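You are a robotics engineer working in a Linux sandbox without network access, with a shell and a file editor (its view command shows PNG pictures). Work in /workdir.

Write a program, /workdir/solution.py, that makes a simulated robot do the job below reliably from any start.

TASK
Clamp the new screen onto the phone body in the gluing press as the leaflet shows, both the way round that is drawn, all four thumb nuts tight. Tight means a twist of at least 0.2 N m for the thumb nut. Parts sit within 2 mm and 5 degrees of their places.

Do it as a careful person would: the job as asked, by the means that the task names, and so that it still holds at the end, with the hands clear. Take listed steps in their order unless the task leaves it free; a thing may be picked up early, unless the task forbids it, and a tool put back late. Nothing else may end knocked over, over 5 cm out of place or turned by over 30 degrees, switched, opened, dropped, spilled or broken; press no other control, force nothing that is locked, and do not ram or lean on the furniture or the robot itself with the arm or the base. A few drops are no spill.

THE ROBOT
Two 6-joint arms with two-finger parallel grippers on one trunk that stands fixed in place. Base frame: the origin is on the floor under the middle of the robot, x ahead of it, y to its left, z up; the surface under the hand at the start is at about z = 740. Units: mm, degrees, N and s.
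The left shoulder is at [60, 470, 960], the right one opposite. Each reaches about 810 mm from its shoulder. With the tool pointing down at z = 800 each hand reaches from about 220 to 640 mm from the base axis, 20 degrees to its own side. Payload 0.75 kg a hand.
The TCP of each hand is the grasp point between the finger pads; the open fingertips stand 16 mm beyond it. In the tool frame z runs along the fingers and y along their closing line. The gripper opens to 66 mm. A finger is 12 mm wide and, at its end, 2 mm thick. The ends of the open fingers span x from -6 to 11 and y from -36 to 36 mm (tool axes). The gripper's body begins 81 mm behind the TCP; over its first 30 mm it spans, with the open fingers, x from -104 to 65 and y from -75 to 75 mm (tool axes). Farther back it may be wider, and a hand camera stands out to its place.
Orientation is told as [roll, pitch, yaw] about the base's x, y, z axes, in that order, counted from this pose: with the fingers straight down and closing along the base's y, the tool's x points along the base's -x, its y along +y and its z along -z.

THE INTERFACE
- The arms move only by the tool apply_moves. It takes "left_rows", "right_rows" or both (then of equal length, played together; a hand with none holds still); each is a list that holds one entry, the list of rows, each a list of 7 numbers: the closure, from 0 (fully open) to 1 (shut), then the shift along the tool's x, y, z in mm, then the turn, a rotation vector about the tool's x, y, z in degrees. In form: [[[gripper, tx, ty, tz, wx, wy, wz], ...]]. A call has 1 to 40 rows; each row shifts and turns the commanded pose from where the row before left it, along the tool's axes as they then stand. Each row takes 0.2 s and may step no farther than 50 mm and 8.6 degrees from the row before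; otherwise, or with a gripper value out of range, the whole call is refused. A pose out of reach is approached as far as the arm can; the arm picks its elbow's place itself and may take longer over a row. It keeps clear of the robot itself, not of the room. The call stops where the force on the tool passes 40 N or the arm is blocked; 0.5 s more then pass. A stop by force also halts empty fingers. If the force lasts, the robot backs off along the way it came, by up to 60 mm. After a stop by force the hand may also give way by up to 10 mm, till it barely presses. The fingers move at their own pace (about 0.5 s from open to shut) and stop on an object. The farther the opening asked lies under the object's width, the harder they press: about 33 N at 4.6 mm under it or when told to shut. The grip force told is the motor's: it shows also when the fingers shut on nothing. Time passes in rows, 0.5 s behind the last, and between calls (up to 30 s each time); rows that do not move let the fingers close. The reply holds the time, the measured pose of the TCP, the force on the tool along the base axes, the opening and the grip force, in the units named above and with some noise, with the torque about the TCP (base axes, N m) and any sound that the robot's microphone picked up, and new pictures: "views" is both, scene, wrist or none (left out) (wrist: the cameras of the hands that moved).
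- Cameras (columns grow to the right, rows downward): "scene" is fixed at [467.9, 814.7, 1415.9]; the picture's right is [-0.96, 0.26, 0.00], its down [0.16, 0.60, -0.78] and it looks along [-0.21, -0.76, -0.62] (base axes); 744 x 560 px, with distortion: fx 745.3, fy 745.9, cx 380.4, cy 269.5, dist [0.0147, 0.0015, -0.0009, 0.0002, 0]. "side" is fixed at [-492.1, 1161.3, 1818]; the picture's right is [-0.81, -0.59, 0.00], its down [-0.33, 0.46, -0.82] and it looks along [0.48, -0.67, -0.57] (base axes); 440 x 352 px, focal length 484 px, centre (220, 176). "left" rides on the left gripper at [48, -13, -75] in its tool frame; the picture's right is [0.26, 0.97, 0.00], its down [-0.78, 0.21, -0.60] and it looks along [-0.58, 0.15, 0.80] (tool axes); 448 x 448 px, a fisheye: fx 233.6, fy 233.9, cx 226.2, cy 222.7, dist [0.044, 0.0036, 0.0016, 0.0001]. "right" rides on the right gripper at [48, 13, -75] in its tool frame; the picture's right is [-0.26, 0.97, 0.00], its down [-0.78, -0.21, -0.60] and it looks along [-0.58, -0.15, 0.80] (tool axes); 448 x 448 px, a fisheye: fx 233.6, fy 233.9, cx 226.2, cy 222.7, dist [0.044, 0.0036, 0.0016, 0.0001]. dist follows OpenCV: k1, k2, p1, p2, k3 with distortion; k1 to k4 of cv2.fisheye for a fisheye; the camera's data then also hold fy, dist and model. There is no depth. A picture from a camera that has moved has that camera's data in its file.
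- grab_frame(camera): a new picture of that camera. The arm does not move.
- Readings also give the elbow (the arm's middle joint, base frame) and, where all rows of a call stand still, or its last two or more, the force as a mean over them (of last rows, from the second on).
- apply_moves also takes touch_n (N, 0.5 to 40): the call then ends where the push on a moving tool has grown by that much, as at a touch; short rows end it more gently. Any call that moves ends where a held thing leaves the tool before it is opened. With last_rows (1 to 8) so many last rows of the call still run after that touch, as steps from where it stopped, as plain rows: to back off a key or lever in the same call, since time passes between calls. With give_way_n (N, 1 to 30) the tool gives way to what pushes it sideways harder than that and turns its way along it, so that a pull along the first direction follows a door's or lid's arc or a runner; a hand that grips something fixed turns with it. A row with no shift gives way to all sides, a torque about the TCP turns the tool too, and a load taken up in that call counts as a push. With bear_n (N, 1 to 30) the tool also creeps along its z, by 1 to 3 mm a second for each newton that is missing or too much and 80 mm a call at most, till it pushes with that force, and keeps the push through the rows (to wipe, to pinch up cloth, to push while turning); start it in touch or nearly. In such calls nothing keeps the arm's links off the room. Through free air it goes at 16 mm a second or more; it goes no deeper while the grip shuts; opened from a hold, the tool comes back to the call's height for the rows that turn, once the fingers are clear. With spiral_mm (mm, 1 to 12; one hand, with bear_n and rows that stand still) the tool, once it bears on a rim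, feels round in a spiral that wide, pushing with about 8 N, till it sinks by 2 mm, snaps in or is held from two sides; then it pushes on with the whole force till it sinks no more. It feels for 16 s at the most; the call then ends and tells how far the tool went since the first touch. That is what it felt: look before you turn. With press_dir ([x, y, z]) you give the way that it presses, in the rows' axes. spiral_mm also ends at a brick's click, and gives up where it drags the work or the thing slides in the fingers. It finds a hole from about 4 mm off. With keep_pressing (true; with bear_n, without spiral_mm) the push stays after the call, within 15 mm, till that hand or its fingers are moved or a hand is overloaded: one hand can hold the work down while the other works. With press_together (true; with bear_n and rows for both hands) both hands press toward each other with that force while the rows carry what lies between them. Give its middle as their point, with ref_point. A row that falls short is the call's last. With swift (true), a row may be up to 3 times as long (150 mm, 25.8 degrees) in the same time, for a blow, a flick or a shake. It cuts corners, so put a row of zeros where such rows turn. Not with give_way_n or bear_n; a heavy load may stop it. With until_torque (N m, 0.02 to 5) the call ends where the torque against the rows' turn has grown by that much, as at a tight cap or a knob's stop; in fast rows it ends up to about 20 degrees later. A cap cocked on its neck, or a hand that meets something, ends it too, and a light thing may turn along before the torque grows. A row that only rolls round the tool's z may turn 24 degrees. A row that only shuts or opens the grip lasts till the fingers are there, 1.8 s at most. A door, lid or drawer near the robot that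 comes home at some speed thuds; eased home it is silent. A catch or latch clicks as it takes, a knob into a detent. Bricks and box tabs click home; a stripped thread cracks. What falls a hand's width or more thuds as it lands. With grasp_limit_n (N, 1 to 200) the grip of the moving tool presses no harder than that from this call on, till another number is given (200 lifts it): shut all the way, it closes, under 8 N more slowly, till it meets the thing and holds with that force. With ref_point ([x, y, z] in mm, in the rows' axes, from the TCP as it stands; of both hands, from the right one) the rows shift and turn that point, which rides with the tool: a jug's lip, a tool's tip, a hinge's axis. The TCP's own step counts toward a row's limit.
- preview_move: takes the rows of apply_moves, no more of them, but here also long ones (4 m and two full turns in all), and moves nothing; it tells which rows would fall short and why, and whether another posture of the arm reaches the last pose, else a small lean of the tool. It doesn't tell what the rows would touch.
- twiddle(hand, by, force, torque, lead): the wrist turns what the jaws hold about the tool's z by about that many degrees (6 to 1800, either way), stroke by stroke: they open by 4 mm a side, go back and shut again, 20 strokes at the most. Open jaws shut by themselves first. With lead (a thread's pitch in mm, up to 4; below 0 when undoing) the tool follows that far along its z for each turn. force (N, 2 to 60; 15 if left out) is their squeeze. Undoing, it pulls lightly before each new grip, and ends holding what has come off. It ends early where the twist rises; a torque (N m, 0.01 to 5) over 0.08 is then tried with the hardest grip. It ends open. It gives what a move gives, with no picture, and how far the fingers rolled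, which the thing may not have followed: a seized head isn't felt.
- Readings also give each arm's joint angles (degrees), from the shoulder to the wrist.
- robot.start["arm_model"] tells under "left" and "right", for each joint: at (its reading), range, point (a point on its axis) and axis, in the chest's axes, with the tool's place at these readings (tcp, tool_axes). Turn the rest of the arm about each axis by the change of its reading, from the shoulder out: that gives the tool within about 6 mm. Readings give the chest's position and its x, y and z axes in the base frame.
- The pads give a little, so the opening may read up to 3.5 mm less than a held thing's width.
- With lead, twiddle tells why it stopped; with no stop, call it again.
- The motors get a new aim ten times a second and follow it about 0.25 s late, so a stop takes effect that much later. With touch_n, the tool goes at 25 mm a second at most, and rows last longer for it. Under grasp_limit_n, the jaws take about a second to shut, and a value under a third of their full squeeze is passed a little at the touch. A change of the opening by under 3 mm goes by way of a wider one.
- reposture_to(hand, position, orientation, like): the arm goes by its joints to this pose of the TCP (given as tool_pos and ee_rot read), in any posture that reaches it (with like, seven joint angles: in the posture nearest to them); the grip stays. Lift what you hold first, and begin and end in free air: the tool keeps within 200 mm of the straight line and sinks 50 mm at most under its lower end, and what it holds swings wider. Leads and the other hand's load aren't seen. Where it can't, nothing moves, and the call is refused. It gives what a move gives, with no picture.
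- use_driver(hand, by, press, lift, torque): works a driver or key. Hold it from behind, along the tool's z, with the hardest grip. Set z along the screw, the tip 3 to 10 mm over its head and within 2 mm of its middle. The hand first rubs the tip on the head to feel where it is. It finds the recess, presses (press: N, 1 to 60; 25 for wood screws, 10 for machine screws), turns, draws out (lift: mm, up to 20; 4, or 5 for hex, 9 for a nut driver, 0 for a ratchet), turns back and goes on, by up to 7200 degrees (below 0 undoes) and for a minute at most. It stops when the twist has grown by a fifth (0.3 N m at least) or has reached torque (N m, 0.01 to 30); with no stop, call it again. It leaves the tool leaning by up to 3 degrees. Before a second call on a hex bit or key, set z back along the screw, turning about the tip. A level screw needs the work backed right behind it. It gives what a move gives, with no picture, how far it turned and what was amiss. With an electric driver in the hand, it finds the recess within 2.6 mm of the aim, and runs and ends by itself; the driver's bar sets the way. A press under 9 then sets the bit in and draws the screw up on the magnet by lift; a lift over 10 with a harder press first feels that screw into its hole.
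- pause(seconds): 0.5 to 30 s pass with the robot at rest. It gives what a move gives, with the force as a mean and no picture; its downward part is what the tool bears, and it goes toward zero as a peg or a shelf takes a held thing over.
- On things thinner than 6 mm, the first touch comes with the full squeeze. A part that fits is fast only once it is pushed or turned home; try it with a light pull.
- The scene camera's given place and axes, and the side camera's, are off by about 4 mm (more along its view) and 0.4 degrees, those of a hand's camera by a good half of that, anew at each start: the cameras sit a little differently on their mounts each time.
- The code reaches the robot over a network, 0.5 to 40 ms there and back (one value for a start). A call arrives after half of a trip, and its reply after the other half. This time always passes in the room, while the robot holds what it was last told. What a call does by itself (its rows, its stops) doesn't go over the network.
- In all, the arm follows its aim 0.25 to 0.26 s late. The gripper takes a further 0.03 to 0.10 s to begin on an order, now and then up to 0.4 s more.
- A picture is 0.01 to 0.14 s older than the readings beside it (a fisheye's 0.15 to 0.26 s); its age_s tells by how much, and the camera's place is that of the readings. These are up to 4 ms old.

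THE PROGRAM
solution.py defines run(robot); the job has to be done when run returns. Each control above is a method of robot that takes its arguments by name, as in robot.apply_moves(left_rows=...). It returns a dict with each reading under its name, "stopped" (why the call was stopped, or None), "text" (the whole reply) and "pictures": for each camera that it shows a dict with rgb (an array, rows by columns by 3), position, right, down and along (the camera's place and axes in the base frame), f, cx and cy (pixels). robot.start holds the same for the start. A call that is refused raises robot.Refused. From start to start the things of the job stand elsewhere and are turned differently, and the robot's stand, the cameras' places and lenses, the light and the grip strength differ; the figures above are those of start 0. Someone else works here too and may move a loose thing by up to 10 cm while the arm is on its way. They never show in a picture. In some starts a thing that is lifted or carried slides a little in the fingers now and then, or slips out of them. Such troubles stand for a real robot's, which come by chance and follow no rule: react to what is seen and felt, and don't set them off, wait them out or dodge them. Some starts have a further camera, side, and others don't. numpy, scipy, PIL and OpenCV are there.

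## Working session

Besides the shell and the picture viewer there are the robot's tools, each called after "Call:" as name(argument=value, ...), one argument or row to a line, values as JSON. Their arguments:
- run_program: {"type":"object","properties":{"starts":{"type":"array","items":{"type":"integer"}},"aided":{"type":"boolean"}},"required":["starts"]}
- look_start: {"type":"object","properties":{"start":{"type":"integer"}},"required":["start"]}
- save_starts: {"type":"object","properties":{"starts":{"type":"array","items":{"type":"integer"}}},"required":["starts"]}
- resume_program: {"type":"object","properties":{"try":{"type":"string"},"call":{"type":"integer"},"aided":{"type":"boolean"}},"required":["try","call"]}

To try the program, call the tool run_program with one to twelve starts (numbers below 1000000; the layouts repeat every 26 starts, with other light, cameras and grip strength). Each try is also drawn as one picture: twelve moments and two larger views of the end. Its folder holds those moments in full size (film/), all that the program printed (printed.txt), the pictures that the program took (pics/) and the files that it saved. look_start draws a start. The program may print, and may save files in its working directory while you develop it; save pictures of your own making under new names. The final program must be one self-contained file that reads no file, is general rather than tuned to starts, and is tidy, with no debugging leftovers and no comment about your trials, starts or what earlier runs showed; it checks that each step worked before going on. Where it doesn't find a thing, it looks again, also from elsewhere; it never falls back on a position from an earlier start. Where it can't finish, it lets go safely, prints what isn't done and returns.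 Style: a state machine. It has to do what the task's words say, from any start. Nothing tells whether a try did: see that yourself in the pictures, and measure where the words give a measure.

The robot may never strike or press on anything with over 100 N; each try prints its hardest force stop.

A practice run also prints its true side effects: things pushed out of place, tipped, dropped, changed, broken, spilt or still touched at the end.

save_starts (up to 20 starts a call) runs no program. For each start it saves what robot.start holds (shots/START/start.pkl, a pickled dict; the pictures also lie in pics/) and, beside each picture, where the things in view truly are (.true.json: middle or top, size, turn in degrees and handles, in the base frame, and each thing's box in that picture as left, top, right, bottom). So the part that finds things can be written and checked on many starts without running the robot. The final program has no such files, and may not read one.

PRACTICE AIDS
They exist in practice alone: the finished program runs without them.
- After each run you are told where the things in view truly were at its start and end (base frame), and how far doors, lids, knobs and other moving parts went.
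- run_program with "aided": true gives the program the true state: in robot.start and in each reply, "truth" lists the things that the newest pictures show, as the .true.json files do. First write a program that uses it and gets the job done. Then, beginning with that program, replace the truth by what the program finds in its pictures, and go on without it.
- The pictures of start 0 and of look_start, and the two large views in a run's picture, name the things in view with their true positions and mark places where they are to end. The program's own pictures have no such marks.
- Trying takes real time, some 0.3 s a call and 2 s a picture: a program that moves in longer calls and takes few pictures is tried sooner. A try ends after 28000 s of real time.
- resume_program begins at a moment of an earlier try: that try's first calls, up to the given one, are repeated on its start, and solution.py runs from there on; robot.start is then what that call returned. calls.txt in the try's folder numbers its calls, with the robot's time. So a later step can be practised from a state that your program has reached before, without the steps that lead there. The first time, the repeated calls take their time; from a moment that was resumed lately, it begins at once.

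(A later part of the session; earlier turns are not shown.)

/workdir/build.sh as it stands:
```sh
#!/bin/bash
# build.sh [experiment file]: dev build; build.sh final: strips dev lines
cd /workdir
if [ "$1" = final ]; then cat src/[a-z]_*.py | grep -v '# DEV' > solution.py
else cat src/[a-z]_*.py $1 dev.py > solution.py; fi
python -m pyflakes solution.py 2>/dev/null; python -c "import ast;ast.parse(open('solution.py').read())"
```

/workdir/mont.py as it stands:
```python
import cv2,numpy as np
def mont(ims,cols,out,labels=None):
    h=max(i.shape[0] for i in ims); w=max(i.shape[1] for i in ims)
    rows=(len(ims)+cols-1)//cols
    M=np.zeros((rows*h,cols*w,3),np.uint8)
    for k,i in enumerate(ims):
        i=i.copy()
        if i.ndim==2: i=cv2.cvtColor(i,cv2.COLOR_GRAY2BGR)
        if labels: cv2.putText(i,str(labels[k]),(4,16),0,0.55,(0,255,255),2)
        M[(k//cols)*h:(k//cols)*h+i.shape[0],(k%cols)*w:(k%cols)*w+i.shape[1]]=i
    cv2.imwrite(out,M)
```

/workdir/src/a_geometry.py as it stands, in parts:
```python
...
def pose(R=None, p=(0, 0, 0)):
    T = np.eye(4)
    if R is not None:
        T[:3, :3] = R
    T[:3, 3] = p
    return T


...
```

```bash
cd /workdir; cat src/f_find.py src/g_arm.py
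```

```text
# ---------------------------------------------------------------- what is on the table

# Colours as lightness in per cent of the table's, and as the two tints less the table's.
TINTS = {
    "black": lambda L, a, b: L < 55,
    "brass": lambda L, a, b: (b > 34) & (a < -16) & (a > -75),
    "white": lambda L, a, b: (L > 108) & (np.abs(b + 2) < 13) & (a < -8) & (a > -28),
    "red": lambda L, a, b: (a < -60) & (b < 35),
    "orange": lambda L, a, b: (a < -55) & (b > 38),
    "green": lambda L, a, b: (a > 26) & (b > 12),
    "floor": lambda L, a, b: (L > 58) & (L < 112) & (a > -13) & (a < 8) & (b > -18) & (b < 7),
}
CELL, CORNER, CELLS = 2.0, np.array([100.0, -700.0]), (700, 450)
LEAFLET_SLOPE = np.tan(55 * DEG)


def cells(points):
    """The column and row of each point in a map of the table."""
    return np.clip(np.round((points[..., :2] - CORNER) / CELL), 0, (CELLS[1] - 1, CELLS[0] - 1)).astype(np.int32)


class Bench:
    """The loose parts, the parts that are in the press, and the leaflets that stand behind them."""

    def __init__(self, world):
        self.world = world
        self.loose, self.placed = [], []
        self.table_colour, self.calibrated = {}, {}
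        self.paper, self.floor = np.zeros(CELLS, np.uint8), np.zeros(CELLS, np.uint8)

    @property
    def press(self):
        return self.world.pose["press"]

    def see(self, view):
        """Ready a picture for use: leave out the fingers, and measure its colours against the table's."""
        side = view.side
        if not self.calibrated.get(side) and view.opening > WIDE - 3:
            self.calibrated[side] = self.world.calibrate(view)
        view = view.without(inv(self.world.mount[side]), fingers(view.opening))
        if side not in self.table_colour:
            ground, usable, _ = self.ground(view, TABLE)
            colour = view.colour[usable & (np.abs(ground[..., 0] - 430) < 180)]
            green = (colour[:, 0] > 30) & (np.abs(colour[:, 1] - 18) < 12) & (np.abs(colour[:, 2] - 9) < 14)
            self.table_colour[side] = np.median(colour[green], axis=0)
        L, a, b = self.table_colour[side]
        view.tints = 100 * view.colour[..., 0] / L, view.colour[..., 1] - a, view.colour[..., 2] - b
        return view

    def ground(self, view, z):
        """Where each pixel's ray meets this height, whether it does so steeply enough, and the area it covers."""
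        camera = self.world.camera(view)
        rays = view.rays() @ camera[:3, :3].T
        steep, height = np.maximum(-rays[..., 2], 0.05), camera[2, 3] - z
        return (camera[:3, 3] + rays * (height / steep)[..., None], (view.free > 0) & (steep > 0.4),
                (height / view.lens["f"]) ** 2 / steep ** 3)

    def chart(self, view):
        """Enter leaflets and bare table in the map; gives the view without the leaflets."""
        ground, usable, area = self.ground(view, TABLE)
        spots = cells(ground)
        count, label = cv2.connectedComponents(grown((TINTS["white"](*view.tints) & usable).astype(np.uint8), 1))
        paper = np.zeros(CELLS, np.uint8)
        for k in np.flatnonzero(np.bincount(label.ravel(), (area * usable).ravel(), count)[1:] > 7000) + 1:
            sheet = (label == k) & usable
            if np.median(ground[sheet][:, 0]) > 520:
                cv2.fillConvexPoly(paper, cv2.convexHull(spots[sheet]), 1)
        view = copy.copy(view)
        view.free = view.free & (1 - paper[spots[..., 1], spots[..., 0]])
        bare = spots[grown((TINTS["floor"](*view.tints) & usable).astype(np.uint8) & view.free, -1) > 0]
        self.floor[bare[:, 1], bare[:, 0]] = 1
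        self.paper |= paper
        return view

    def backdrop(self):
        """The heights of the leaflets, and of the wall in the gap between them."""
        rows = np.flatnonzero(self.paper.any(1))
        if len(rows) < 20:
            return np.full(CELLS, TABLE - 5, np.float32)
        front = self.paper[rows].argmax(1)
        lines = [(np.percentile(front - k * rows, 15), k) for k in np.arange(-0.2, 0.2, 0.01)]
        start, k = max(lines, key=lambda line: (np.abs(front - line[0] - line[1] * rows - 1) < 3).sum())
        depth = CELL * (np.arange(CELLS[1]) - start - k * np.arange(CELLS[0])[:, None])
        gap = self.floor.copy()
        for thing in self.loose:
            cv2.circle(gap, cells(thing.pose[:3, 3]).tolist(), 11, 1, -1)
        gap = grown(grown(grown(gap, 6), -14), 8)
        return np.where((depth > 0) & (gap == 0), TABLE + depth * LEAFLET_SLOPE, TABLE - 5).astype(np.float32)

    def heights(self, but=None):
        """A map of how high everything stands, with small margins."""
        heights = grown(self.backdrop(), 3)
        standing = ([(PRESS, self.press)] + [(t.kind, self.press @ t.pose) for t in self.placed if t is not but]
                    + [(t.kind, t.pose) for t in self.loose if t is not but])
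        pieces = [carry(T, piece) for kind, T in standing for piece in kind.pieces]
        things = np.zeros(CELLS, np.float32)
        for piece in sorted(pieces, key=lambda piece: piece[:, 2].max()):
            cv2.fillConvexPoly(things, cv2.convexHull(cells(piece)), float(piece[:, 2].max()))
        return np.maximum(heights, things)

    @staticmethod
    def patch_match(view, kind, X):
        """How well the kind's colour fills its patch at this pose, and stops at the patch's edge."""
        tinted, patch = TINTS[kind.tint](*view.tints), view.outline(X, kind.patch)
        inside, around = grown(patch, -1) & view.free, (grown(patch, 5) - grown(patch, 2)) & view.free
        return tinted[inside > 0].mean() - tinted[around > 0].mean() if inside.any() and around.any() else 0.0

    def examine(self, view, kind, mark):
        """The pose and the fit of a thing whose patch seems to lie at this point of the room."""
        back = inv(self.world.camera(view))
        about = lambda R, point: pose(R, point - R @ kind.mark)
        gap = max(3, 300 / kind.radius) * DEG
        turns = np.arange(0, kind.period or gap, gap)
        X = view.search(kind, [back @ about(rz(a), mark) for a in turns], lattice(*((18, 3) if kind in (PAD, PLATE) else (5, 2.5))))
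        T = inv(back) @ X
        mark, R = carry(T, kind.mark), T[:3, :3]
        ray = (mark - inv(back)[:3, 3]) / (mark[2] - inv(back)[2, 3])
        level = [back @ about(R @ rz(a * gap), mark + ray * dz) for a in ((-0.7, 0, 0.7) if kind.period else (0,))
                 for dz in ((-5, 0, 5) if kind.small else (-14, -7, 0, 7, 14))]
        T, fit = self.weigh(view, kind, view.search(kind, level, lattice(3, 1.5)), False)
        if kind.small and fit.share < (0.9 if np.linalg.norm(X[:3, 3]) < 220 else 0.65 * (kind is NUT)):
            leans = (43, 25) if kind is NUT else (15,)
            askew = [back @ about(turn(lean * DEG * ring(1, 0, 12)[k]) @ R, mark) for k in range(12) for lean in leans]
            T2, fit2 = self.weigh(view, kind, view.search(kind, askew, lattice(3, 1.5)), True)
            if fit2.share > fit.share + 0.12 and lean_of(inv(back) @ fit2.X) > 7 * DEG:
                return T2, fit2, True
        return T, fit, False

    def weigh(self, view, kind, X, askew):
        """Fit a thing from this start, knowing only that it rests on the table or near it."""
        T = self.world.camera(view) @ X
        T[2, 3] = kind.rest
        self.world.suppose("thing", T, self.first_doubt(kind, askew))
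        X0, S, _ = self.world.expect(view, "thing")
        return T, view.fit(kind, X0, S, X, (4, 3, 2, 2))

    @staticmethod
    def first_doubt(kind, askew):
        lean = 10 if askew else 0.1 if kind is PRESS else 0.7
        return spread(15, 15, 0.2 if kind is PRESS else 5, lean, lean, 6 if kind.period else 0.01)

    def find(self, view, kind):
        """The things of this kind that the view shows, each as (thing, first guess, its doubt, fit)."""
        ground, usable, area = self.ground(view, kind.rest + kind.mark[2])
        count, label = cv2.connectedComponents((TINTS[kind.tint](*view.tints) & usable).astype(np.uint8))
        total, found = np.bincount(label.ravel(), area.ravel(), count), []
        for k in np.flatnonzero((total[1:] > kind.area[0]) & (total[1:] < kind.area[1])) + 1:
            mark = np.average(ground[label == k], 0, area[label == k])
            if not (180 < mark[0] < 800 and abs(mark[1]) < 600):
                continue
            T, fit, askew = self.examine(view, kind, mark)
            match = self.patch_match(view, kind, fit.X)
            trace(view, "find", kind, fit, match)  # DEV
            if fit.count > 20 and fit.share > 0.55 and match > 0.5 and fit.share + match > 1.3:
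                merit = fit.share + match - np.linalg.norm(fit.X[:3, 3]) / 1000
                found.append((Thing(kind, self.world.camera(view) @ fit.X, merit), T, self.first_doubt(kind, askew), fit))
        return sorted(found, key=lambda entry: -entry[0].merit)

    def adopt(self, view, slot, entry):
        """Follow this find from now on."""
        _, T, doubt, fit = entry
        self.world.suppose(slot, T, doubt)
        self.world.absorb(view, slot, fit)

    def enter(self, thing):
        """List a loose part, unless it is listed from a better picture or lies in the press."""
        near = lambda T: apart(T, thing.pose) < 0.5 * thing.kind.radius + 22
        if any(t.kind is thing.kind and near(self.press @ t.pose) for t in self.placed):
            return
        same = [t for t in self.loose if t.kind is thing.kind and near(t.pose)]
        if all(t.merit < thing.merit for t in same):
            self.loose = [t for t in self.loose if t not in same] + [thing]

    def follow(self, view, slot, kind):
        """Look for a thing where it is expected, and take in what is seen."""
        X0, S, _ = self.world.expect(view, slot)
        reach = np.clip(3 * np.sqrt(S[0, 0] + S[1, 1]), 4, 18)
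        swing = min(3 * np.sqrt(S[5, 5]), 8 * DEG) * (kind.period > 0)
        starts = [X0 @ pose(rz(a)) for a in np.linspace(-swing, swing, 1 + 2 * int(swing * kind.radius / 2))]
        X = view.search(kind, starts if len(starts) > 1 else [X0], lattice(reach, 1.5, (-reach / 3, 0, reach / 3)))
        fit = view.fit(kind, X0, S, X, (4, 3, 2, 2))
        trace(view, "follow", kind, fit, motion_of(inv(X0) @ fit.X))  # DEV
        if fit.share < 0.55 or fit.count < 20:
            return False
        self.world.absorb(view, slot, fit)
        return True


# ---------------------------------------------------------------- moving an arm

def way(side, start, goal, n):
    """Poses on the straight way, easing in and out; the wrist rolls within its range."""
    roll = joints(side, start)[5], joints(side, goal)[5]
    for k in range(1, n + 1):
        s = k / n
        s = 0.3 * s + 0.7 * s * s * (3 - 2 * s)
        T = pose(turn_onto(start[:3, 2], unit(start[:3, 2] * (1 - s) + goal[:3, 2] * s)) @ start[:3, :3],
                 start[:3, 3] * (1 - s) + goal[:3, 3] * s)
        T = within_reach(side, T, REACH + 5)
        yield T @ pose(rz(roll[0] * (1 - s) + roll[1] * s - joints(side, T)[5]))


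class Arm:
    """One arm.  Its joints sag and stick, so each command is led by what the joint has been seen to lag."""
    STICK = np.array([0.13, 0.68, 0.45, 0.14, 0.23, 0.13]) * DEG
    CAUTION = np.array([0.5, 0.0, 4.0, 0.3, 0.3, 0.05]) / DEG

    def __init__(self, robot, side, world):
        self.robot, self.side, self.world = robot, side, world
        self.sag = np.array([0.0, -0.9, -0.2, 0.0, -0.05, 0.0]) * DEG
        self.closure = 0.0
        self.take(robot.start)
        self.command, self.in_step = self.read, False

    @property
    def tool(self):
        return self.world.true(self.side, self.read)

    def take(self, reply):
        self.reply = reply
        self.read = read_pose(self.side, reply)
        self.opening = reply[self.side + "_opening"]
        self.world.travel(self.side, self.read)

    def get_in_step(self):
        """In free air, make the commanded pose known again."""
        if not self.in_step:
            rpy = Rotation.from_matrix(self.command[:3, :3] @ DOWN).as_euler("xyz", degrees=True)
            self.take(self.robot.reposture_to(hand=self.side, position=self.command[:3, 3].tolist(),
                                              orientation=rpy.tolist(), like=self.reply[self.side + "_joint angles"]))
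            self.in_step = True

    def send(self, poses, look=False, **options):
        """Command these poses in turn."""
        rows, last = [], self.command
        for T in poses:
            step = motion_of(inv(last) @ T)
            n = int(max(np.linalg.norm(step[:3]) / 48, np.linalg.norm(step[3:]) / (8.4 * DEG))) + 1
            for k in range(1, n + 1):
                here = last @ motion(step * k / n)
                move = motion_of(inv(rows[-1][0] if rows else last) @ here)
                rows.append((here, [self.closure, *move[:3].tolist(), *(move[3:] / DEG).tolist()]))
            last = T
        for first in range(0, len(rows), 40):
            batch = rows[first:first + 40]
            views = "wrist" if look and first + 40 >= len(rows) else "none"
            self.take(self.robot.apply_moves(**{self.side + "_rows": [[row for _, row in batch]]}, views=views, **options))
            self.command = batch[-1][0]
            if self.reply["stopped"]:
                self.command, self.in_step = self.read, False
                raise Trouble(f"the {self.side} arm was stopped: {self.reply['stopped']}")

    def lag(self):
        return joints(self.side, self.command) - joints(self.side, self.read)

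    def move(self, *goals, speed=220.0, look=False, free=True):
        """Go by these poses at no more than speed (mm/s); free tells that the way ends out of touch."""
        side = self.side
        start, q, lead = self.tool, joints(side, self.read), self.lag()
        first, anchor, heading, poses = q, q.copy(), np.zeros(6), []
        for goal in goals:
            swing = np.linalg.norm(turn_vector(start[:3, :3].T @ goal[:3, :3]))
            swing = max(swing, np.abs(joints(side, goal) - joints(side, start))[5])
            n = int(1.35 * max(np.linalg.norm(goal[:3, 3] - start[:3, 3]) / (0.2 * speed), swing / (8 * DEG))) + 1
            for T in way(side, start, goal, n):
                q = self.world.reading(side, T)
                moved = np.abs(q - anchor) > 0.15 * DEG
                heading[moved], anchor[moved] = np.sign(q - anchor)[moved], q[moved]
                lead = np.where(heading == 0, np.clip(lead, self.sag - self.STICK, self.sag + self.STICK),
                                self.sag + heading * self.STICK)
                poses.append(forward(side, q + lead)[0])
            start = goal
        self.send(poses + poses[-1:] * look, look)
        if free and self.in_step:
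            off = self.lag() - self.sag
            slid = (np.abs(q - first) > 1.5 * DEG) & (heading == np.sign(q - first))
            self.sag += 0.5 * (off - np.where(slid, heading * self.STICK, np.clip(off, -self.STICK, self.STICK)))

    def miss(self, goal, point):
        """The shift of a point of the tool and the turn (mm, degrees; the room's axes) that are left to the goal."""
        tool = self.tool
        return np.r_[carry(goal, point) - carry(tool, point), turn_vector(goal[:3, :3] @ tool[:3, :3].T) / DEG]

    def leverage(self, point):
        """How each joint shifts a point of the tool and turns the tool, in the units of miss."""
        R, J = self.tool[:3, :3], forward(self.side, joints(self.side, self.read))[1]
        return np.vstack([R @ (J[:3] + np.cross(J[3:].T, point).T), R @ J[3:] / DEG])

    def step_joints(self, step, look=False):
        """Turn the joints by these small angles; those with none keep their command."""
        q, old = joints(self.side, self.read), joints(self.side, self.command)
        sliding = q + step + self.sag + np.sign(step) * (self.STICK - 0.05 * DEG)
        new = np.where(step > 0, np.maximum(old + 0.7 * step, sliding), np.minimum(old + 0.7 * step, sliding))
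        new = np.where(step == 0, old, new)
        self.send([forward(self.side, (old + new) / 2)[0]] + [forward(self.side, new)[0]] * (1 + look), look)

    def aim(self, goal, point, across, lean=2.0, yaw=1.0, tries=6):
        """Correct till the shoulder alone, lowering the tool, would bring the point within these bounds of the goal."""
        bounds = np.array([across, across, 0.1, lean, lean, yaw])
        for attempt in range(tries + 1):
            J, miss = self.leverage(point), self.miss(goal, point)
            left = (miss - J[:, 1] * miss[2] / J[2, 1]) / bounds
            worst = max(np.hypot(*left[:2]), np.hypot(*left[3:5]), abs(left[5]))
            note("   aim", attempt, left * bounds, "height %.1f" % -miss[2])  # DEV
            if worst <= 1 or attempt == tries:
                return worst <= 1
            J = J / bounds[:, None]
            step = np.linalg.lstsq(np.vstack([J, np.diag(self.CAUTION)]), np.r_[miss / bounds, np.zeros(6)], rcond=None)[0]
            step[np.linalg.norm(J[[0, 1, 3, 4, 5]], axis=0) * np.abs(step) < 0.25] = 0
            step[1] = 0
            self.step_joints(step)

    def lower(self, goal, point, slack=0.7, push=5.0):
        """Lower the point to the goal's height by the shoulder; tells whether it got there before being held up."""
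        pushed = 0.0
        for _ in range(12):
            left, rate = -self.miss(goal, point)[2], -self.leverage(point)[2, 1]
            note("   lower: left %.1f pushed %.1f" % (left, pushed), self.miss(goal, point)[:2])  # DEV
            if left <= slack or pushed >= push:
                break
            self.step_joints(np.array([0, min(max(0.85 * left, 1.5), 4.0), 0, 0, 0, 0]) / rate)
            pushed = (self.lag() - self.sag - self.STICK)[1] * rate
        return -self.miss(goal, point)[2] <= slack

    def jaws(self, opening, look=False, **options):
        """Open or shut to this width."""
        self.closure = float(np.clip(1 - opening / WIDE, 0, 1))
        self.send([self.command] * (1 + look), look, **options)

    def view(self):
        """The hand camera's picture of the present moment."""
        if self.side not in self.reply["pictures"]:
            self.take({**self.reply, "pictures": self.robot.grab_frame(camera=self.side)["pictures"]})
        return View(self.side, self.reply)
```

```bash
cd /workdir; cat src/h_plan.py src/i_job.py
```

```text
# ---------------------------------------------------------------- choosing grasps and ways

LEANS = np.array([0, 7, -7, 14, -14, 21, -21, 27, -27, 33, -33, 39, -39, 45, -45]) * DEG


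def slab(xs, ys, zs, gap=9):
    axes = [np.linspace(lo, hi, int((hi - lo) / gap) + 2) for lo, hi in (xs, ys)]
    return np.array(list(itertools.product(*axes, zs)))


def wireframe(pieces, gap):
    """Points along all the edges of convex pieces."""
    return np.vstack([Shape([piece], gap, 0).edges.point for piece in pieces] + list(pieces))


FINGER = np.vstack([wireframe(FINGER_PIECES[:1], 5), wireframe(FINGER_PIECES[1:], 12)])
PALM = np.vstack([slab((-22, 22), (-75, 75), (-78,)), slab((-104, 0), (-28, 28), (-81,)), slab((0, 68), (-32, 32), (-72,)),
                  slab((-125, 70), (-30, 30), (-125,), 30), slab((-30, 30), (-78, 78), (-120,), 25),
                  ring(55, -160, 12), ring(55, -200, 12)])


def hand_points(opening):
    return np.vstack([(FINGER + (0, opening / 2, 0)) * (1, s, 1) for s in (1, -1)] + [PALM])


def gape(width):
    """How far the fingers open round a thing of this width."""
    return min(width + 13, WIDE)


def clearance(heights, poses, points):
    """For each pose, the least height of these points over the map."""
    p = points @ poses[:, :3, :3].transpose(0, 2, 1) + poses[:, None, :3, 3]
    spots = cells(p)
    return (p[..., 2] - heights[spots[..., 1], spots[..., 0]]).min(1)


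@functools.lru_cache(None)
def grasps(kind):
    """The tool's pose in the thing's frame for each grip and lean, and the widths."""
    low, high = kind.band
    poses = []
    for (x, y, yaw, _), lean in itertools.product(kind.grips, LEANS):
        depth = ((high - low) / 2 - 5 * abs(np.sin(lean))) / np.cos(lean)
        R = rz(yaw * DEG) @ ry(lean) @ DOWN
        poses.append(pose(R, (x, y, (low + high) / 2) - R @ (TIP - (1.5 * (kind is NUT), 0, depth))))
    return np.array(poses), np.repeat([grip[3] for grip in kind.grips], len(LEANS))


class Planner:
    """Judges tool poses against the arms' reach and a map of heights."""

    def __init__(self, world, heights):
        self.world = world
        self.tight, self.roomy = grown(heights, 1), grown(heights, 4)

    def cost(self, side, poses, widths, floor):
        """What speaks against each of these tool poses: lean, wrist roll, stretch and lack of room."""
        cost = np.full(len(poses), np.inf)
        q = joints(side, poses) - self.world.error[side][:6]
        far = stretch(side, poses)
        able = (far < REACH) & (np.abs(q[:, 3]) < 100 * DEG) & (np.abs(q[:, 5]) < 165 * DEG) & (np.abs(q[:, 4] - 70 * DEG) < 48 * DEG)
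        for width in np.unique(widths[able]):
            k = np.flatnonzero(able & (widths == width))
            points = hand_points(gape(width))
            tight, roomy = (clearance(np.where(h > floor + 1, h, 0), poses[k], points) for h in (self.tight, self.roomy))
            cost[k] = np.where(tight < 1, np.inf, (lean_of(poses[k]) / (20 * DEG)) ** 2 + (q[k, 5] / (200 * DEG)) ** 2
                               + np.clip((far[k] - REACH + 12) / 12, 0, 1) ** 2 + 1.5 * np.clip(1 - roomy / 10, 0, 1))
        return cost

    def takes(self, kind, T):
        """The cost of each grasp of a thing at T, for each arm."""
        poses, widths = grasps(kind)
        return np.array([self.cost(side, T @ poses, widths, carry(T, kind.corners)[:, 2].min()) for side in HANDS])

    def puts(self, kind, T):
        """The cost of each grasp for setting a thing down at T, turned as suits best."""
        if kind.period:
            return np.min([self.takes(kind, T @ A) for A in kind.alike()], axis=0)
        return np.tile(self.takes(kind, T).reshape(2, -1, len(LEANS)).min(1), len(kind.grips))

    def best_hold(self, side, kind, T, hold, width):
        """The tool pose that sets a held thing down at T, and its cost."""
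        poses = np.array([T @ A @ inv(hold) for A in kind.alike()])
        cost = self.cost(side, poses, np.full(len(poses), width), T[2, 3])
        return poses[cost.argmin()], cost.min()

    def route(self, side, start, goal, points):
        """Poses that lead up, across and down to the goal with these points of the tool in the clear."""
        for z in np.arange(min(start[2, 3], goal[2, 3]), 1000, 6):
            a, b = (within_reach(side, shifted(T, max(0, z - T[2, 3]) * UP), REACH + 3) for T in (start, goal))
            if clearance(self.roomy, np.array([a, *way(side, a, b, 24)]), points).min() > 12:
                break
        return [T for T, end in ((a, start), (b, goal)) if T[2, 3] > end[2, 3] + 1] + [goal]


# ---------------------------------------------------------------- the job

@dataclass
class Plan:
    """One carry: a thing, the arm and grasp for it, and a place in the press or a spot to take it anew from."""
    cost: float
    thing: Thing
    side: str
    grasp: np.ndarray
    width: float
    place: Thing = None
    spot: np.ndarray = None


class Job:
    """A state machine: each state is a method that returns the next."""
    PARK = {"left": hand_at(280, 380, 960), "right": hand_at(280, -380, 960)}
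    RELAY_COST = 7.0

    def __init__(self, robot):
        self.robot = robot
        self.world = World()
        self.bench = Bench(self.world)
        self.arms = {side: Arm(robot, side, self.world) for side in HANDS}
        self.arm = self.plan = self.hold = None
        self.parked, self.shelves = set(), []
        self.press_known, self.surveys, self.troubles, self.looks = False, 0, 0, 0

    def run(self):
        state = self.begin
        while state:
            note("STATE", state.__name__)  # DEV
            try:
                state = state()
            except Trouble as trouble:
                note("TROUBLE", trouble, show=True)  # DEV
                self.troubles += 1
                state = self.recover if self.troubles < 6 else None

    # ------------------------------------------------------------ helpers

    def open_places(self):
        return next((left for step in STEPS for left in [[p for p in step if p not in self.bench.placed]] if left), [])

    def planner(self, but=None):
        return Planner(self.world, self.bench.heights(but))

    def travel(self, goal, look=False):
        """Go to a pose over everything that is in the way."""
        arm, points = self.arm, hand_points(max(self.arm.opening, WIDE * (1 - self.arm.closure)))
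        if self.hold is not None:
            points = np.vstack([points, carry(self.hold, wireframe(self.plan.thing.kind.pieces, 10))])
        self.parked.discard(arm.side)
        arm.move(*self.planner().route(arm.side, arm.tool, within_reach(arm.side, goal, REACH + 3), points), look=look)
        arm.get_in_step()

    def use(self, side):
        """Work with this arm from now on; the other keeps out of its way."""
        for other in HANDS:
            if other != side and other not in self.parked:
                self.arm = self.arms[other]
                self.arm.closure = 0.0
                self.travel(self.PARK[other])
                self.parked.add(other)
        self.arm = self.arms.get(side)

    def see(self):
        return self.bench.see(self.arm.view())

    def see_press(self, view):
        """Take in where the press stands, with what hides it left out."""
        bench = self.bench
        if self.press_known:
            X = self.world.expect(view, "press")[0]
            hiding = POSTS + [carry(t.pose, piece) for t in bench.placed for piece in t.kind.patch if t.kind is PLATE]
            hiding += [carry(t.pose, piece) for t in bench.placed for piece in t.kind.pieces if t.kind is not PLATE]
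            if bench.follow(view.without(X, hiding), "press", PRESS):
                return True
        found = bench.find(view, PRESS)
        if found and found[0][3].share > 0.7 and found[0][3].count > 110:
            bench.adopt(view, "press", found[0])
            self.press_known = True
            return True
        return False

    def see_hold(self, view, doubt):
        """Take in how the thing sits in the fingers; gives the view without it."""
        kind, mount = self.plan.thing.kind, self.world.mount[self.arm.side]
        if abs(self.arm.opening - self.plan.width + 1) > 4.5:
            self.hold = None
            raise Trouble(f"the {kind.name} is not in the fingers")
        X0 = inv(mount) @ self.hold
        fit = view.fit(kind, X0, doubt, view.search(kind, [X0], lattice(4.5, 1.5, (-3, 0, 3))), (4, 3, 2, 2))
        trace(view, "hold", kind, fit, motion_of(inv(X0) @ fit.X))  # DEV
        if fit.share > 0.5:
            self.hold = mount @ fit.X
        return view.without(inv(mount) @ self.hold, kind.patch if kind is PLATE else kind.pieces)

    # ------------------------------------------------------------ states

    def begin(self):
        for side, arm in self.arms.items():
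            self.bench.calibrated[side] = self.world.calibrate(View(side, self.robot.start))
            arm.get_in_step()
        return self.survey

    def survey(self):
        """Look over the table with both hands' cameras, from other places each time."""
        bench = self.bench
        self.surveys += 1
        if self.surveys > 5:
            return None
        dx, dy = ((0, 0), (30, 50), (-40, -50), (40, -60), (-30, 70))[(self.surveys - 1) % 5]
        bench.loose = []
        for side, stands in (("left", ((-70, 0, 12), (-130, 190, 5), (-50, 190, 15))),
                             ("right", ((-70, -70, 15), (-140, -220, 5), (-30, -270, 20)))):
            self.use(side)
            self.arm.closure = 0.0
            for x, y, lean in stands:
                x0, y0 = bench.press[:2, 3] if self.press_known else (480, 60)
                self.travel(hand_at(x0 + x + dx, y0 + y + dy, 915, lean), look=True)
                view = self.see()
                self.see_press(view)
                view = bench.chart(view)
                for kind in PARTS:
                    for entry in bench.find(view, kind):
                        bench.enter(entry[0])
        wanted = [place.kind for step in STEPS for place in step if place not in bench.placed]
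        ranked = sorted(bench.loose, key=lambda thing: -thing.merit)
        bench.loose = [thing for kind in PARTS for thing in [t for t in ranked if t.kind is kind][:wanted.count(kind)]]
        note("loose", [(t.kind.name[-5:], t.pose[:3, 3].round().tolist(), round(t.merit, 1)) for t in bench.loose])  # DEV
        return self.choose if self.press_known else self.survey

    def spots(self, kind):
        """Where a thing may be set down to be taken anew: on the plate or where it lay, or on a free stand."""
        if not kind.small:
            return [T @ A for shelf, T in self.shelves if shelf is PAD for A in PAD.alike()]
        beds = [t.pose @ pose(p=(0, 0, 8)) for t in self.bench.loose if t.kind is PLATE]
        beds += [T for shelf, T in self.shelves if shelf is PLATE]
        turns = np.arange(12 if kind.period else 1) * 30 * DEG
        spots = [T @ pose(rz(a), (x, 0, 0)) for T in beds[:1] for x in (-72, 72) for a in turns]
        return [T for T in spots if all(apart(T, t.pose) > 45 for t in self.bench.loose if t.kind.small)]

    def best_plan(self, things):
        """The cheapest carry of one of these things to an open place, directly or by way of a spot."""
        kind, plans = things[0].kind, []
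        poses, widths = grasps(kind)
        planner = self.planner()
        puts = [(2 * planner.puts(kind, self.bench.press @ place.pose), place) for place in self.open_places()]
        onward = np.min([cost for cost, _ in puts], axis=0)
        relays = [(planner.puts(kind, T) + self.RELAY_COST + (planner.takes(kind, T) + onward).min(), T) for T in self.spots(kind)]
        for thing in things:
            take = self.planner(but=thing).takes(kind, thing.pose)
            for costs, place, spot in [(c, p, None) for c, p in puts] + [(c, None, T) for c, T in relays]:
                arm, k = np.unravel_index((take + costs).argmin(), take.shape)
                plans.append(Plan((take + costs)[arm, k], thing, HANDS[arm], poses[k], widths[k], place, spot))
        plan = min(plans, key=lambda plan: plan.cost)
        note("plan", kind.name, plan.thing.pose[:3, 3], plan.side, "cost %.1f lean %.0f width %.0f" % (plan.cost, lean_of(plan.grasp) / DEG, plan.width), "place" if plan.place else "spot", (plan.place.pose if plan.place else plan.spot)[:2, 3])  # DEV
        return plan

    def choose(self):
        places = self.open_places()
        if not places:
            return self.finish
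        things = [thing for thing in self.bench.loose if thing.kind is places[0].kind]
        self.plan, self.looks = things and self.best_plan(things), 0
        return self.approach if things and self.plan.cost < np.inf else self.survey

    def approach(self):
        """Look at the thing from just above, and plan anew with what is seen."""
        plan, bench = self.plan, self.bench
        thing = plan.thing
        self.use(plan.side)
        self.arm.closure = 0.0
        self.travel(shifted(thing.pose @ plan.grasp, 50 * UP), look=True)
        view = self.see()
        found = [entry for entry in bench.find(view, thing.kind) if apart(entry[0].pose, thing.pose) < 32]
        if not found:
            bench.loose.remove(thing)
            return self.choose
        bench.adopt(view, "thing", found[0])
        note("   found off by", self.world.pose["thing"][:3, 3] - thing.pose[:3, 3], "lean %.0f" % (lean_of(self.world.pose["thing"]) / DEG))  # DEV
        if not thing.kind.period:
            yaw = yaw_of(thing.pose) - yaw_of(self.world.pose["thing"])
            self.world.respin("thing", yaw)
        thing.pose = self.world.pose["thing"]
        self.plan = self.best_plan([thing])
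        self.looks += 1
        if self.plan.cost == np.inf:
            raise Trouble(f"the {thing.kind.name} is out of reach")
        return self.grasp if self.plan.side == plan.side else self.approach

    def grasp(self):
        """Come down round the thing, close on it and lift it."""
        plan, arm, world = self.plan, self.arm, self.world
        thing, kind = plan.thing, plan.thing.kind
        goal = lambda: world.pose["thing"] @ plan.grasp
        arm.closure = 1 - gape(plan.width) / WIDE
        above = shifted(goal(), (kind.band[1] - kind.band[0] + 12) * UP)
        if np.linalg.norm(turn_vector(above[:3, :3].T @ arm.tool[:3, :3])) > 20 * DEG:
            self.travel(above, look=True)
        else:
            arm.move(above, look=True)
        if not self.bench.follow(self.see(), "thing", kind):
            raise Trouble(f"the {kind.name} is not where it was")
        thing.pose = world.pose["thing"]
        arm.move(shifted(goal(), 7 * UP), speed=60)
        arm.aim(goal(), TIP, across=1.2, lean=2.0, yaw=2.0)
        arm.lower(goal(), TIP, push=3)
        lying = inv(arm.tool) @ thing.pose
        arm.jaws(0)
        note("   gripped", arm.opening, motion_of(plan.grasp @ lying) / [1, 1, 1, DEG, DEG, DEG])  # DEV
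        self.hold = inv(plan.grasp)
        self.bench.loose.remove(thing)
        arm.move(within_reach(arm.side, shifted(arm.tool, 28 * UP), REACH + 3), speed=80, look=True)
        self.see_hold(self.see(), spread(2, 2, 2, 2.5, 2.5, 2.5 if kind.period else 0.01))
        if not kind.small:
            self.shelves.append((kind, thing.pose))
        return self.insert if plan.place else self.lay_down

    def lay_down(self):
        """Set the thing on its spot, to be taken anew."""
        plan, arm = self.plan, self.arm
        kind = plan.thing.kind
        goal, _ = self.planner().best_hold(arm.side, kind, plan.spot, self.hold, plan.width)
        foot = self.hold[:3, 3]
        self.travel(shifted(goal, 22 * UP))
        arm.move(shifted(goal, 7 * UP), speed=60)
        arm.aim(goal, foot, across=2.5, lean=2.5, yaw=4)
        arm.lower(shifted(goal, -8 * UP), foot, push=3)
        note("   laid at", arm.miss(goal, foot))  # DEV
        self.bench.loose.append(Thing(kind, arm.tool @ self.hold))
        self.let_go()
        self.plan = self.best_plan(self.bench.loose[-1:])
        return self.approach if self.plan.cost < np.inf else self.choose

    def let_go(self, look=False):
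        arm = self.arm
        arm.jaws(gape(self.plan.width))
        self.hold = None
        arm.move(within_reach(arm.side, shifted(arm.tool, 35 * UP), REACH + 3), speed=80, look=look)

    def insert(self):
        """Bring the thing over its place, aim it by eye, and lower it."""
        plan, arm, bench = self.plan, self.arm, self.bench
        kind, place = plan.thing.kind, plan.place
        tool, cost = self.planner().best_hold(arm.side, kind, bench.press @ place.pose, self.hold, plan.width)
        seat = inv(bench.press) @ tool @ self.hold
        goal = lambda z: shifted(bench.press @ seat @ inv(self.hold), (z - seat[2, 3]) * UP)
        slip = spread(2, 2, 2, 3, 3, 3 if kind.period else 0.01)
        self.travel(goal(kind.gate + 25), look=True)
        if not self.see_press(self.see_hold(self.see(), slip)):
            raise Trouble("the press is not to be seen")
        for attempt in range(5):
            arm.move(within_reach(arm.side, goal(kind.gate + 7), REACH + 3), speed=60, look=True)
            self.see_press(self.see_hold(self.see(), slip))
            foot = self.hold[:3, 3]
            arm.aim(goal(kind.gate), foot, across=0.7, lean=2.0 if kind.small else 1.0, yaw=2.0 if kind.small else 0.4)
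            if arm.lower(goal(max(kind.gate - 4, seat[2, 3])), foot):
                break
            note("   stuck on the gate", arm.miss(goal(kind.gate), foot))  # DEV
            self.see_press(self.see_hold(self.see(), slip))  # DEV
            note("   seen", arm.miss(goal(kind.gate), self.hold[:3, 3]))  # DEV
            arm.move(within_reach(arm.side, goal(kind.gate + 16), REACH + 3), speed=60)
        else:
            raise Trouble(f"the {kind.name} does not go into its place")
        if kind is NUT:
            return self.screw
        if kind.gate - seat[2, 3] > 9:
            arm.move(goal(seat[2, 3] + 2), speed=30, free=False)
        arm.lower(goal(seat[2, 3] - 3), foot, push=4)
        note("   seated", arm.miss(goal(seat[2, 3]), foot))  # DEV
        self.let_go(look=True)
        return self.check

    def check(self):
        """See that the thing sits in its place."""
        plan, bench = self.plan, self.bench
        kind, place = plan.thing.kind, plan.place
        bench.placed.append(place)
        view = self.see()
        self.see_press(view)
        X = self.world.expect(view, "press")[0]
        X0 = X @ place.pose
        fit = view.without(X, POSTS, 1).fit(kind, X0, spread(2, 2, 2, 3, 3, 3 if kind.period else 0.01), reaches=(5, 3, 2, 2))
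        trace(view, "check", kind, fit, motion_of(inv(X0) @ fit.X))  # DEV
        self.troubles = 0
        return self.choose

    def recover(self):
        arm = self.arm
        arm.move(within_reach(arm.side, shifted(arm.tool, 30 * UP)), speed=60)
        arm.get_in_step()
        return self.survey if self.hold is None else None

    def finish(self):
        self.use(None)


def run(robot):
    Job(robot).run()
```

```bash
cd /workdir; cat fw.py; cat t33.py; cat t11.py; ls runs; ls start0/pics
```

```text
import glob,pickle,sys,time,os
for _f in sorted(glob.glob('/workdir/src/[a-z]_*.py')): exec(compile(open(_f).read(),_f,'exec'))
from mont import mont
np.set_printoptions(precision=2,suppress=True,linewidth=180)
def draw(v,sc=2,crop=None,gam=.7):
    im=(255*(v.lens['rgb'][:,:,::-1]/255.)**gam).astype(np.uint8)
    im=cv2.resize(im,None,fx=sc,fy=sc,interpolation=cv2.INTER_CUBIC)
    uv,ok=v.debug[:2]
    for u,a in zip(uv,ok): cv2.circle(im,tuple(((u+.5)*sc*16-8).astype(int)),14,(0,255,0) if a else (0,0,255),-1,cv2.LINE_AA,4)
    if crop:
        c=((uv.min(0)+uv.max(0))/2*sc).astype(int);r=int(crop*sc)
        im=cv2.copyMakeBorder(im,r,r,r,r,0)[c[1]:c[1]+2*r,c[0]:c[0]+2*r]
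    return im
def rect(v,X,z,x0,x1,y0,y1,s,gam=.8):
    xs,ys=np.meshgrid(np.arange(x0,x1,1/s),np.arange(y1,y0,-1/s))
    uv=v.project(carry(X,np.stack([xs,ys,xs*0+z],-1)))
    im=View.sample(np.ascontiguousarray(v.lens['rgb'][:,:,::-1]),uv,cv2.INTER_CUBIC)
    return (255*(im/255.)**gam).astype(np.uint8)
def note(*a,**k): pass
def keep(*a,**k): pass
def stream(p):
    out=[]
    with open(p,'rb') as f:
        while True:
            try: out.append(pickle.load(f))
            except (EOFError,pickle.UnpicklingError): return out
def unpack(o):
    for p in o['pictures'].values():
        if 'rgb' not in p: p['rgb']=cv2.imdecode(p['png'],1)
    return o
def log(run): return stream(glob.glob(f'/workdir/runs/{run}')[0]+'/log.pkl')
TRACE=[]
def trace(view,tag,kind,fit,extra=None): TRACE.append((tag,kind.name,fit.share,fit.count,extra,getattr(fit,'debug',(np.zeros((0,2)),[]))[:2]))
def overlay(rgb,marks,sc=1.4):
    im=cv2.resize((255*(rgb[:,:,::-1]/255.)**.7).astype(np.uint8),None,fx=sc,fy=sc,interpolation=cv2.INTER_CUBIC)
    for uv,ok,txt in marks:
        for u,a in zip(uv,ok): cv2.circle(im,tuple(((u+.5)*sc*16-8).astype(int)),10,(0,255,0) if a else (0,0,255),-1,cv2.LINE_AA,4)
        if len(uv): cv2.putText(im,txt,tuple(np.maximum(uv.min(0)*sc,(0,12)).astype(int)),0,.42,(255,0,255),1,cv2.LINE_AA)
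    return im
NAME={'corner block':BLOCK,'silicone pad':PAD,'phone body':BODY,'new screen':SCREEN,'pressure plate':PLATE,'nylon washer':WASHER,'thumb nut':NUT,'press base':PRESS}
def mapimg(B):
    H=B.heights();im=np.dstack([B.floor*90,np.clip((H-740)*2,0,255),B.paper*90]).astype(np.uint8)
    for t in B.loose: cv2.putText(im,t.kind.name.split()[-1][:2]+'%.1f'%t.merit,cells(t.pose[:3,3]).tolist(),0,.35,(255,255,255))
    return im[100:620,30:400]
exec(open('fw.py').read())
def note(*a,**k): print(*a)
class R: pass
for st in map(int,sys.argv[1:]):
    L=log(f'007_start{st}');r=R();r.start=unpack(L[0]);J=Job(r);W=J.world;B=J.bench
    for h in HANDS:
        B.calibrated[h]=W.calibrate(View(h,unpack(L[0])))
        V=[o for o in L[1:] if h in o['pictures']][:4]
        for o in [V[2],V[3],V[0],V[1]]:
            v=View(h,unpack(o));W.travel(h,v.read);v=B.see(v);J.see_press(v);v=B.chart(v)
            for kind in PARTS:
                for e in B.find(v,kind): B.enter(e[0])
    wanted = [place.kind for step in STEPS for place in step]
    ranked = sorted(B.loose, key=lambda thing: -thing.merit)
    B.loose = [thing for kind in PARTS for thing in [t for t in ranked if t.kind is kind][:wanted.count(kind)]]
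    print('start',st,B.press[:2,3]);t0=time.time()
    while J.open_places():
        k=J.open_places()[0].kind;th=[t for t in B.loose if t.kind is k]
        if not th: print('none');break
        p=J.best_plan(th)
        if p.cost==np.inf: B.loose.remove(p.thing);B.placed.append(J.open_places()[0]);continue
        B.loose.remove(p.thing)
        if not k.small: J.shelves.append((k,p.thing.pose))
        if p.place: B.placed.append(p.place)
        else: B.loose.append(Thing(k,p.spot))
    print(time.time()-t0)
import json,sys,numpy as np
sys.path.insert(0,'lib')
from kin import *
def truth(s):
    T=json.load(open(f'/workdir/shots/{s}/pics/000_scene.true.json'))
    return T if isinstance(T,list) else T.get('things',T)
if __name__=='__main__':
  for s in range(26):
    T=truth(s);g=lambda n:[t for t in T if t['name']==n]
    B=g('press base')[0];P=g('pressure plate')[0]
    R=rz(np.radians(B['yaw']));c=np.array(B['centre'])
    d=lambda p,h:np.hypot(*(np.array(p)[:2]-SH[h][:2]))
    st=[c+R@[a,b,0] for a in (-92,92) for b in (-35,35)];st.sort(key=lambda p:(p[1]>c[1],p[0]))
    bl=[c+R@[a,b,0] for a in (-68,68) for b in (-34,34)];bl.sort(key=lambda p:(p[1]>c[1],p[0]))
    print(s,c[:2],B['yaw'],'plate',np.array(P['centre'][:2])-c[:2],P['yaw'],'studs',[(int(d(p,'left')),int(d(p,'right'))) for p in st],'ctr',int(d(c,'left')),int(d(c,'right')),'blk',[int(d(t['centre'],'right')) for t in g('corner block')],'nut',[int(d(t['centre'],'right')) for t in g('thumb nut')],'wash',[int(d(t['centre'],'right')) for t in g('nylon washer')][-1])
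003_start0
004_start0
004_start1
005_start0
005_start13
005_start3
005_start8
006_start0
007_start12
007_start14
007_start2
007_start22
007_start24
007_start30
007_start4
007_start9
000_left.json
000_left.png
000_right.json
000_right.png
000_scene.json
000_scene.png
000_side.json
000_side.png
```

View /workdir/start0/pics/000_scene.png

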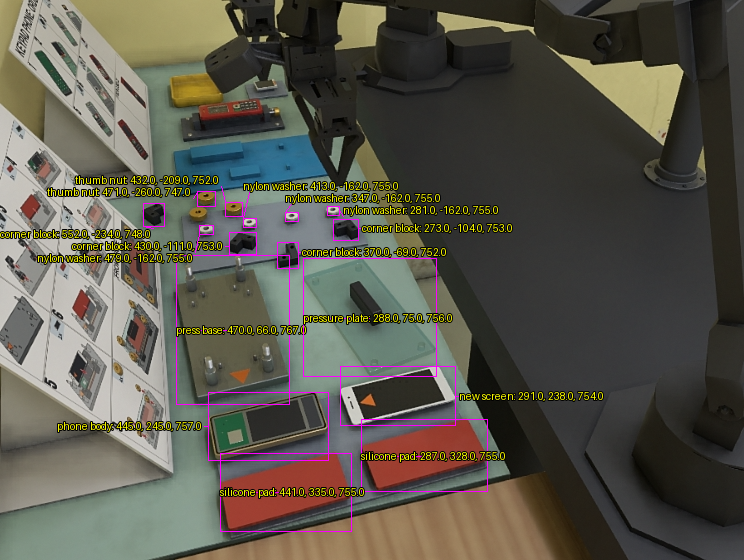

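```bash
cd /workdir; python - <<'E'
import re
s=open('src/f_find.py').read()
s=s.replace('''        same = [t for t in self.loose if t.kind is thing.kind and near(t.pose)]
''','''        same = [t for t in self.loose if t.kind is thing.kind and near(t.pose)]
        thing.pose[2, 3] = max(thing.pose[2, 3], thing.kind.rest - 2)
''')
open('src/f_find.py','w').write(s)
E
cat > exp.py <<'E'

STEPS = STEPS[:1]
E
./build.sh exp.py
```

```text
(no output)
```

Call:
run_program(
  starts=[16,21],
  aided=true,
)

```text
start 16: the program ran to its end; ended at 373 s after 128 calls; force stops 0; side effects: none; picture: runs/008_start16/film.png
truly, at the start (base frame, mm): press base middle [457.0, 18.0, 767.0], turned -93.0 degrees; corner block middle [296.0, -162.0, 753.0], turned 115.0 degrees; nylon washer middle [281.0, -212.0, 755.0], turned -90.0 degrees; corner block middle [359.0, -146.0, 753.0], turned -4.0 degrees; nylon washer middle [347.0, -212.0, 755.0], turned -90.0 degrees; corner block middle [410.0, -131.0, 753.0], turned 39.0 degrees; nylon washer middle [413.0, -212.0, 755.0], turned -90.0 degrees; corner block middle [482.0, -260.0, 753.0], turned -86.0 degrees; nylon washer middle [479.0, -212.0, 755.0], turned -90.0 degrees; silicone pad middle [309.0, 272.0, 755.0], turned -1.0 degrees; silicone pad middle [463.0, 271.0, 755.0], turned -1.0 degrees; phone body middle [462.0, 181.0, 757.0], turned 179.0 degrees; new screen middle [308.0, 182.0, 754.0], turned 179.0 degrees; pressure plate middle [300.0, 4.0, 756.0], turned -85.0 degrees; thumb nut middle [376.0, -298.0, 747.0], turned -6.0 degrees; thumb nut middle [565.0, -248.0, 747.0], turned 5.0 degrees
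truly, at the end (base frame, mm): press base middle [457.0, 18.0, 767.0], turned -93.0 degrees; corner block middle [426.0, -42.0, 762.0], turned 177.0 degrees; nylon washer middle [281.0, -212.0, 755.0], turned -90.0 degrees; corner block middle [481.0, -45.0, 762.0], turned -93.0 degrees; nylon washer middle [347.0, -212.0, 755.0], turned -90.0 degrees; corner block middle [487.0, 79.0, 762.0], turned -4.0 degrees; nylon washer middle [413.0, -212.0, 755.0], turned -90.0 degrees; corner block middle [482.0, -259.0, 753.0], turned -86.0 degrees; nylon washer middle [479.0, -212.0, 755.0], turned -90.0 degrees; silicone pad middle [309.0, 272.0, 755.0], turned -1.0 degrees; silicone pad middle [463.0, 271.0, 755.0], turned -1.0 degrees; phone body middle [462.0, 181.0, 757.0], turned 179.0 degrees; new screen middle [308.0, 182.0, 754.0], turned 179.0 degrees; pressure plate middle [300.0, 4.0, 756.0], turned -85.0 degrees; thumb nut middle [376.0, -298.0, 747.0], turned -6.0 degrees; thumb nut middle [565.0, -248.0, 747.0], turned 5.0 degrees
cpu 146 s

start 21: the program ran to its end; ended at 300 s after 118 calls; force stops 0; side effects: none; picture: runs/008_start21/film.png
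truly, at the start (base frame, mm): press base middle [434.0, 59.0, 767.0], turned -93.0 degrees; corner block middle [280.0, -99.0, 753.0], turned -90.0 degrees; nylon washer middle [281.0, -162.0, 755.0], turned -90.0 degrees; corner block middle [410.0, -228.0, 753.0], turned 15.0 degrees; nylon washer middle [347.0, -162.0, 755.0], turned -90.0 degrees; corner block middle [414.0, -101.0, 753.0], turned 90.0 degrees; nylon washer middle [413.0, -162.0, 755.0], turned -90.0 degrees; corner block middle [583.0, -249.0, 748.0], turned -91.0 degrees; nylon washer middle [479.0, -162.0, 755.0], turned -90.0 degrees; silicone pad middle [306.0, 335.0, 755.0], turned -2.0 degrees; silicone pad middle [460.0, 329.0, 755.0], turned -2.0 degrees; phone body middle [457.0, 239.0, 757.0], turned 178.0 degrees; new screen middle [303.0, 245.0, 754.0], turned 178.0 degrees; pressure plate middle [277.0, 74.0, 756.0], turned -92.0 degrees; thumb nut middle [468.0, -231.0, 750.0], turned -124.0 degrees; thumb nut middle [270.0, -213.0, 752.0], turned 167.0 degrees
truly, at the end (base frame, mm): press base middle [434.0, 59.0, 767.0], turned -93.0 degrees; corner block middle [409.0, 123.0, 762.0], turned 87.0 degrees; nylon washer middle [281.0, -162.0, 755.0], turned -90.0 degrees; corner block middle [459.0, -5.0, 762.0], turned -92.0 degrees; nylon washer middle [347.0, -162.0, 755.0], turned -90.0 degrees; corner block middle [403.0, -2.0, 762.0], turned 177.0 degrees; nylon washer middle [413.0, -162.0, 755.0], turned -90.0 degrees; corner block middle [583.0, -249.0, 748.0], turned -91.0 degrees; nylon washer middle [479.0, -162.0, 755.0], turned -90.0 degrees; silicone pad middle [306.0, 335.0, 755.0], turned -2.0 degrees; silicone pad middle [460.0, 329.0, 755.0], turned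 -2.0 degrees; phone body middle [457.0, 239.0, 757.0], turned 178.0 degrees; new screen middle [303.0, 245.0, 754.0], turned 178.0 degrees; pressure plate middle [277.0, 74.0, 756.0], turned -92.0 degrees; thumb nut middle [468.0, -231.0, 750.0], turned -124.0 degrees; thumb nut middle [270.0, -213.0, 752.0], turned 166.0 degrees
cpu 117 s
```

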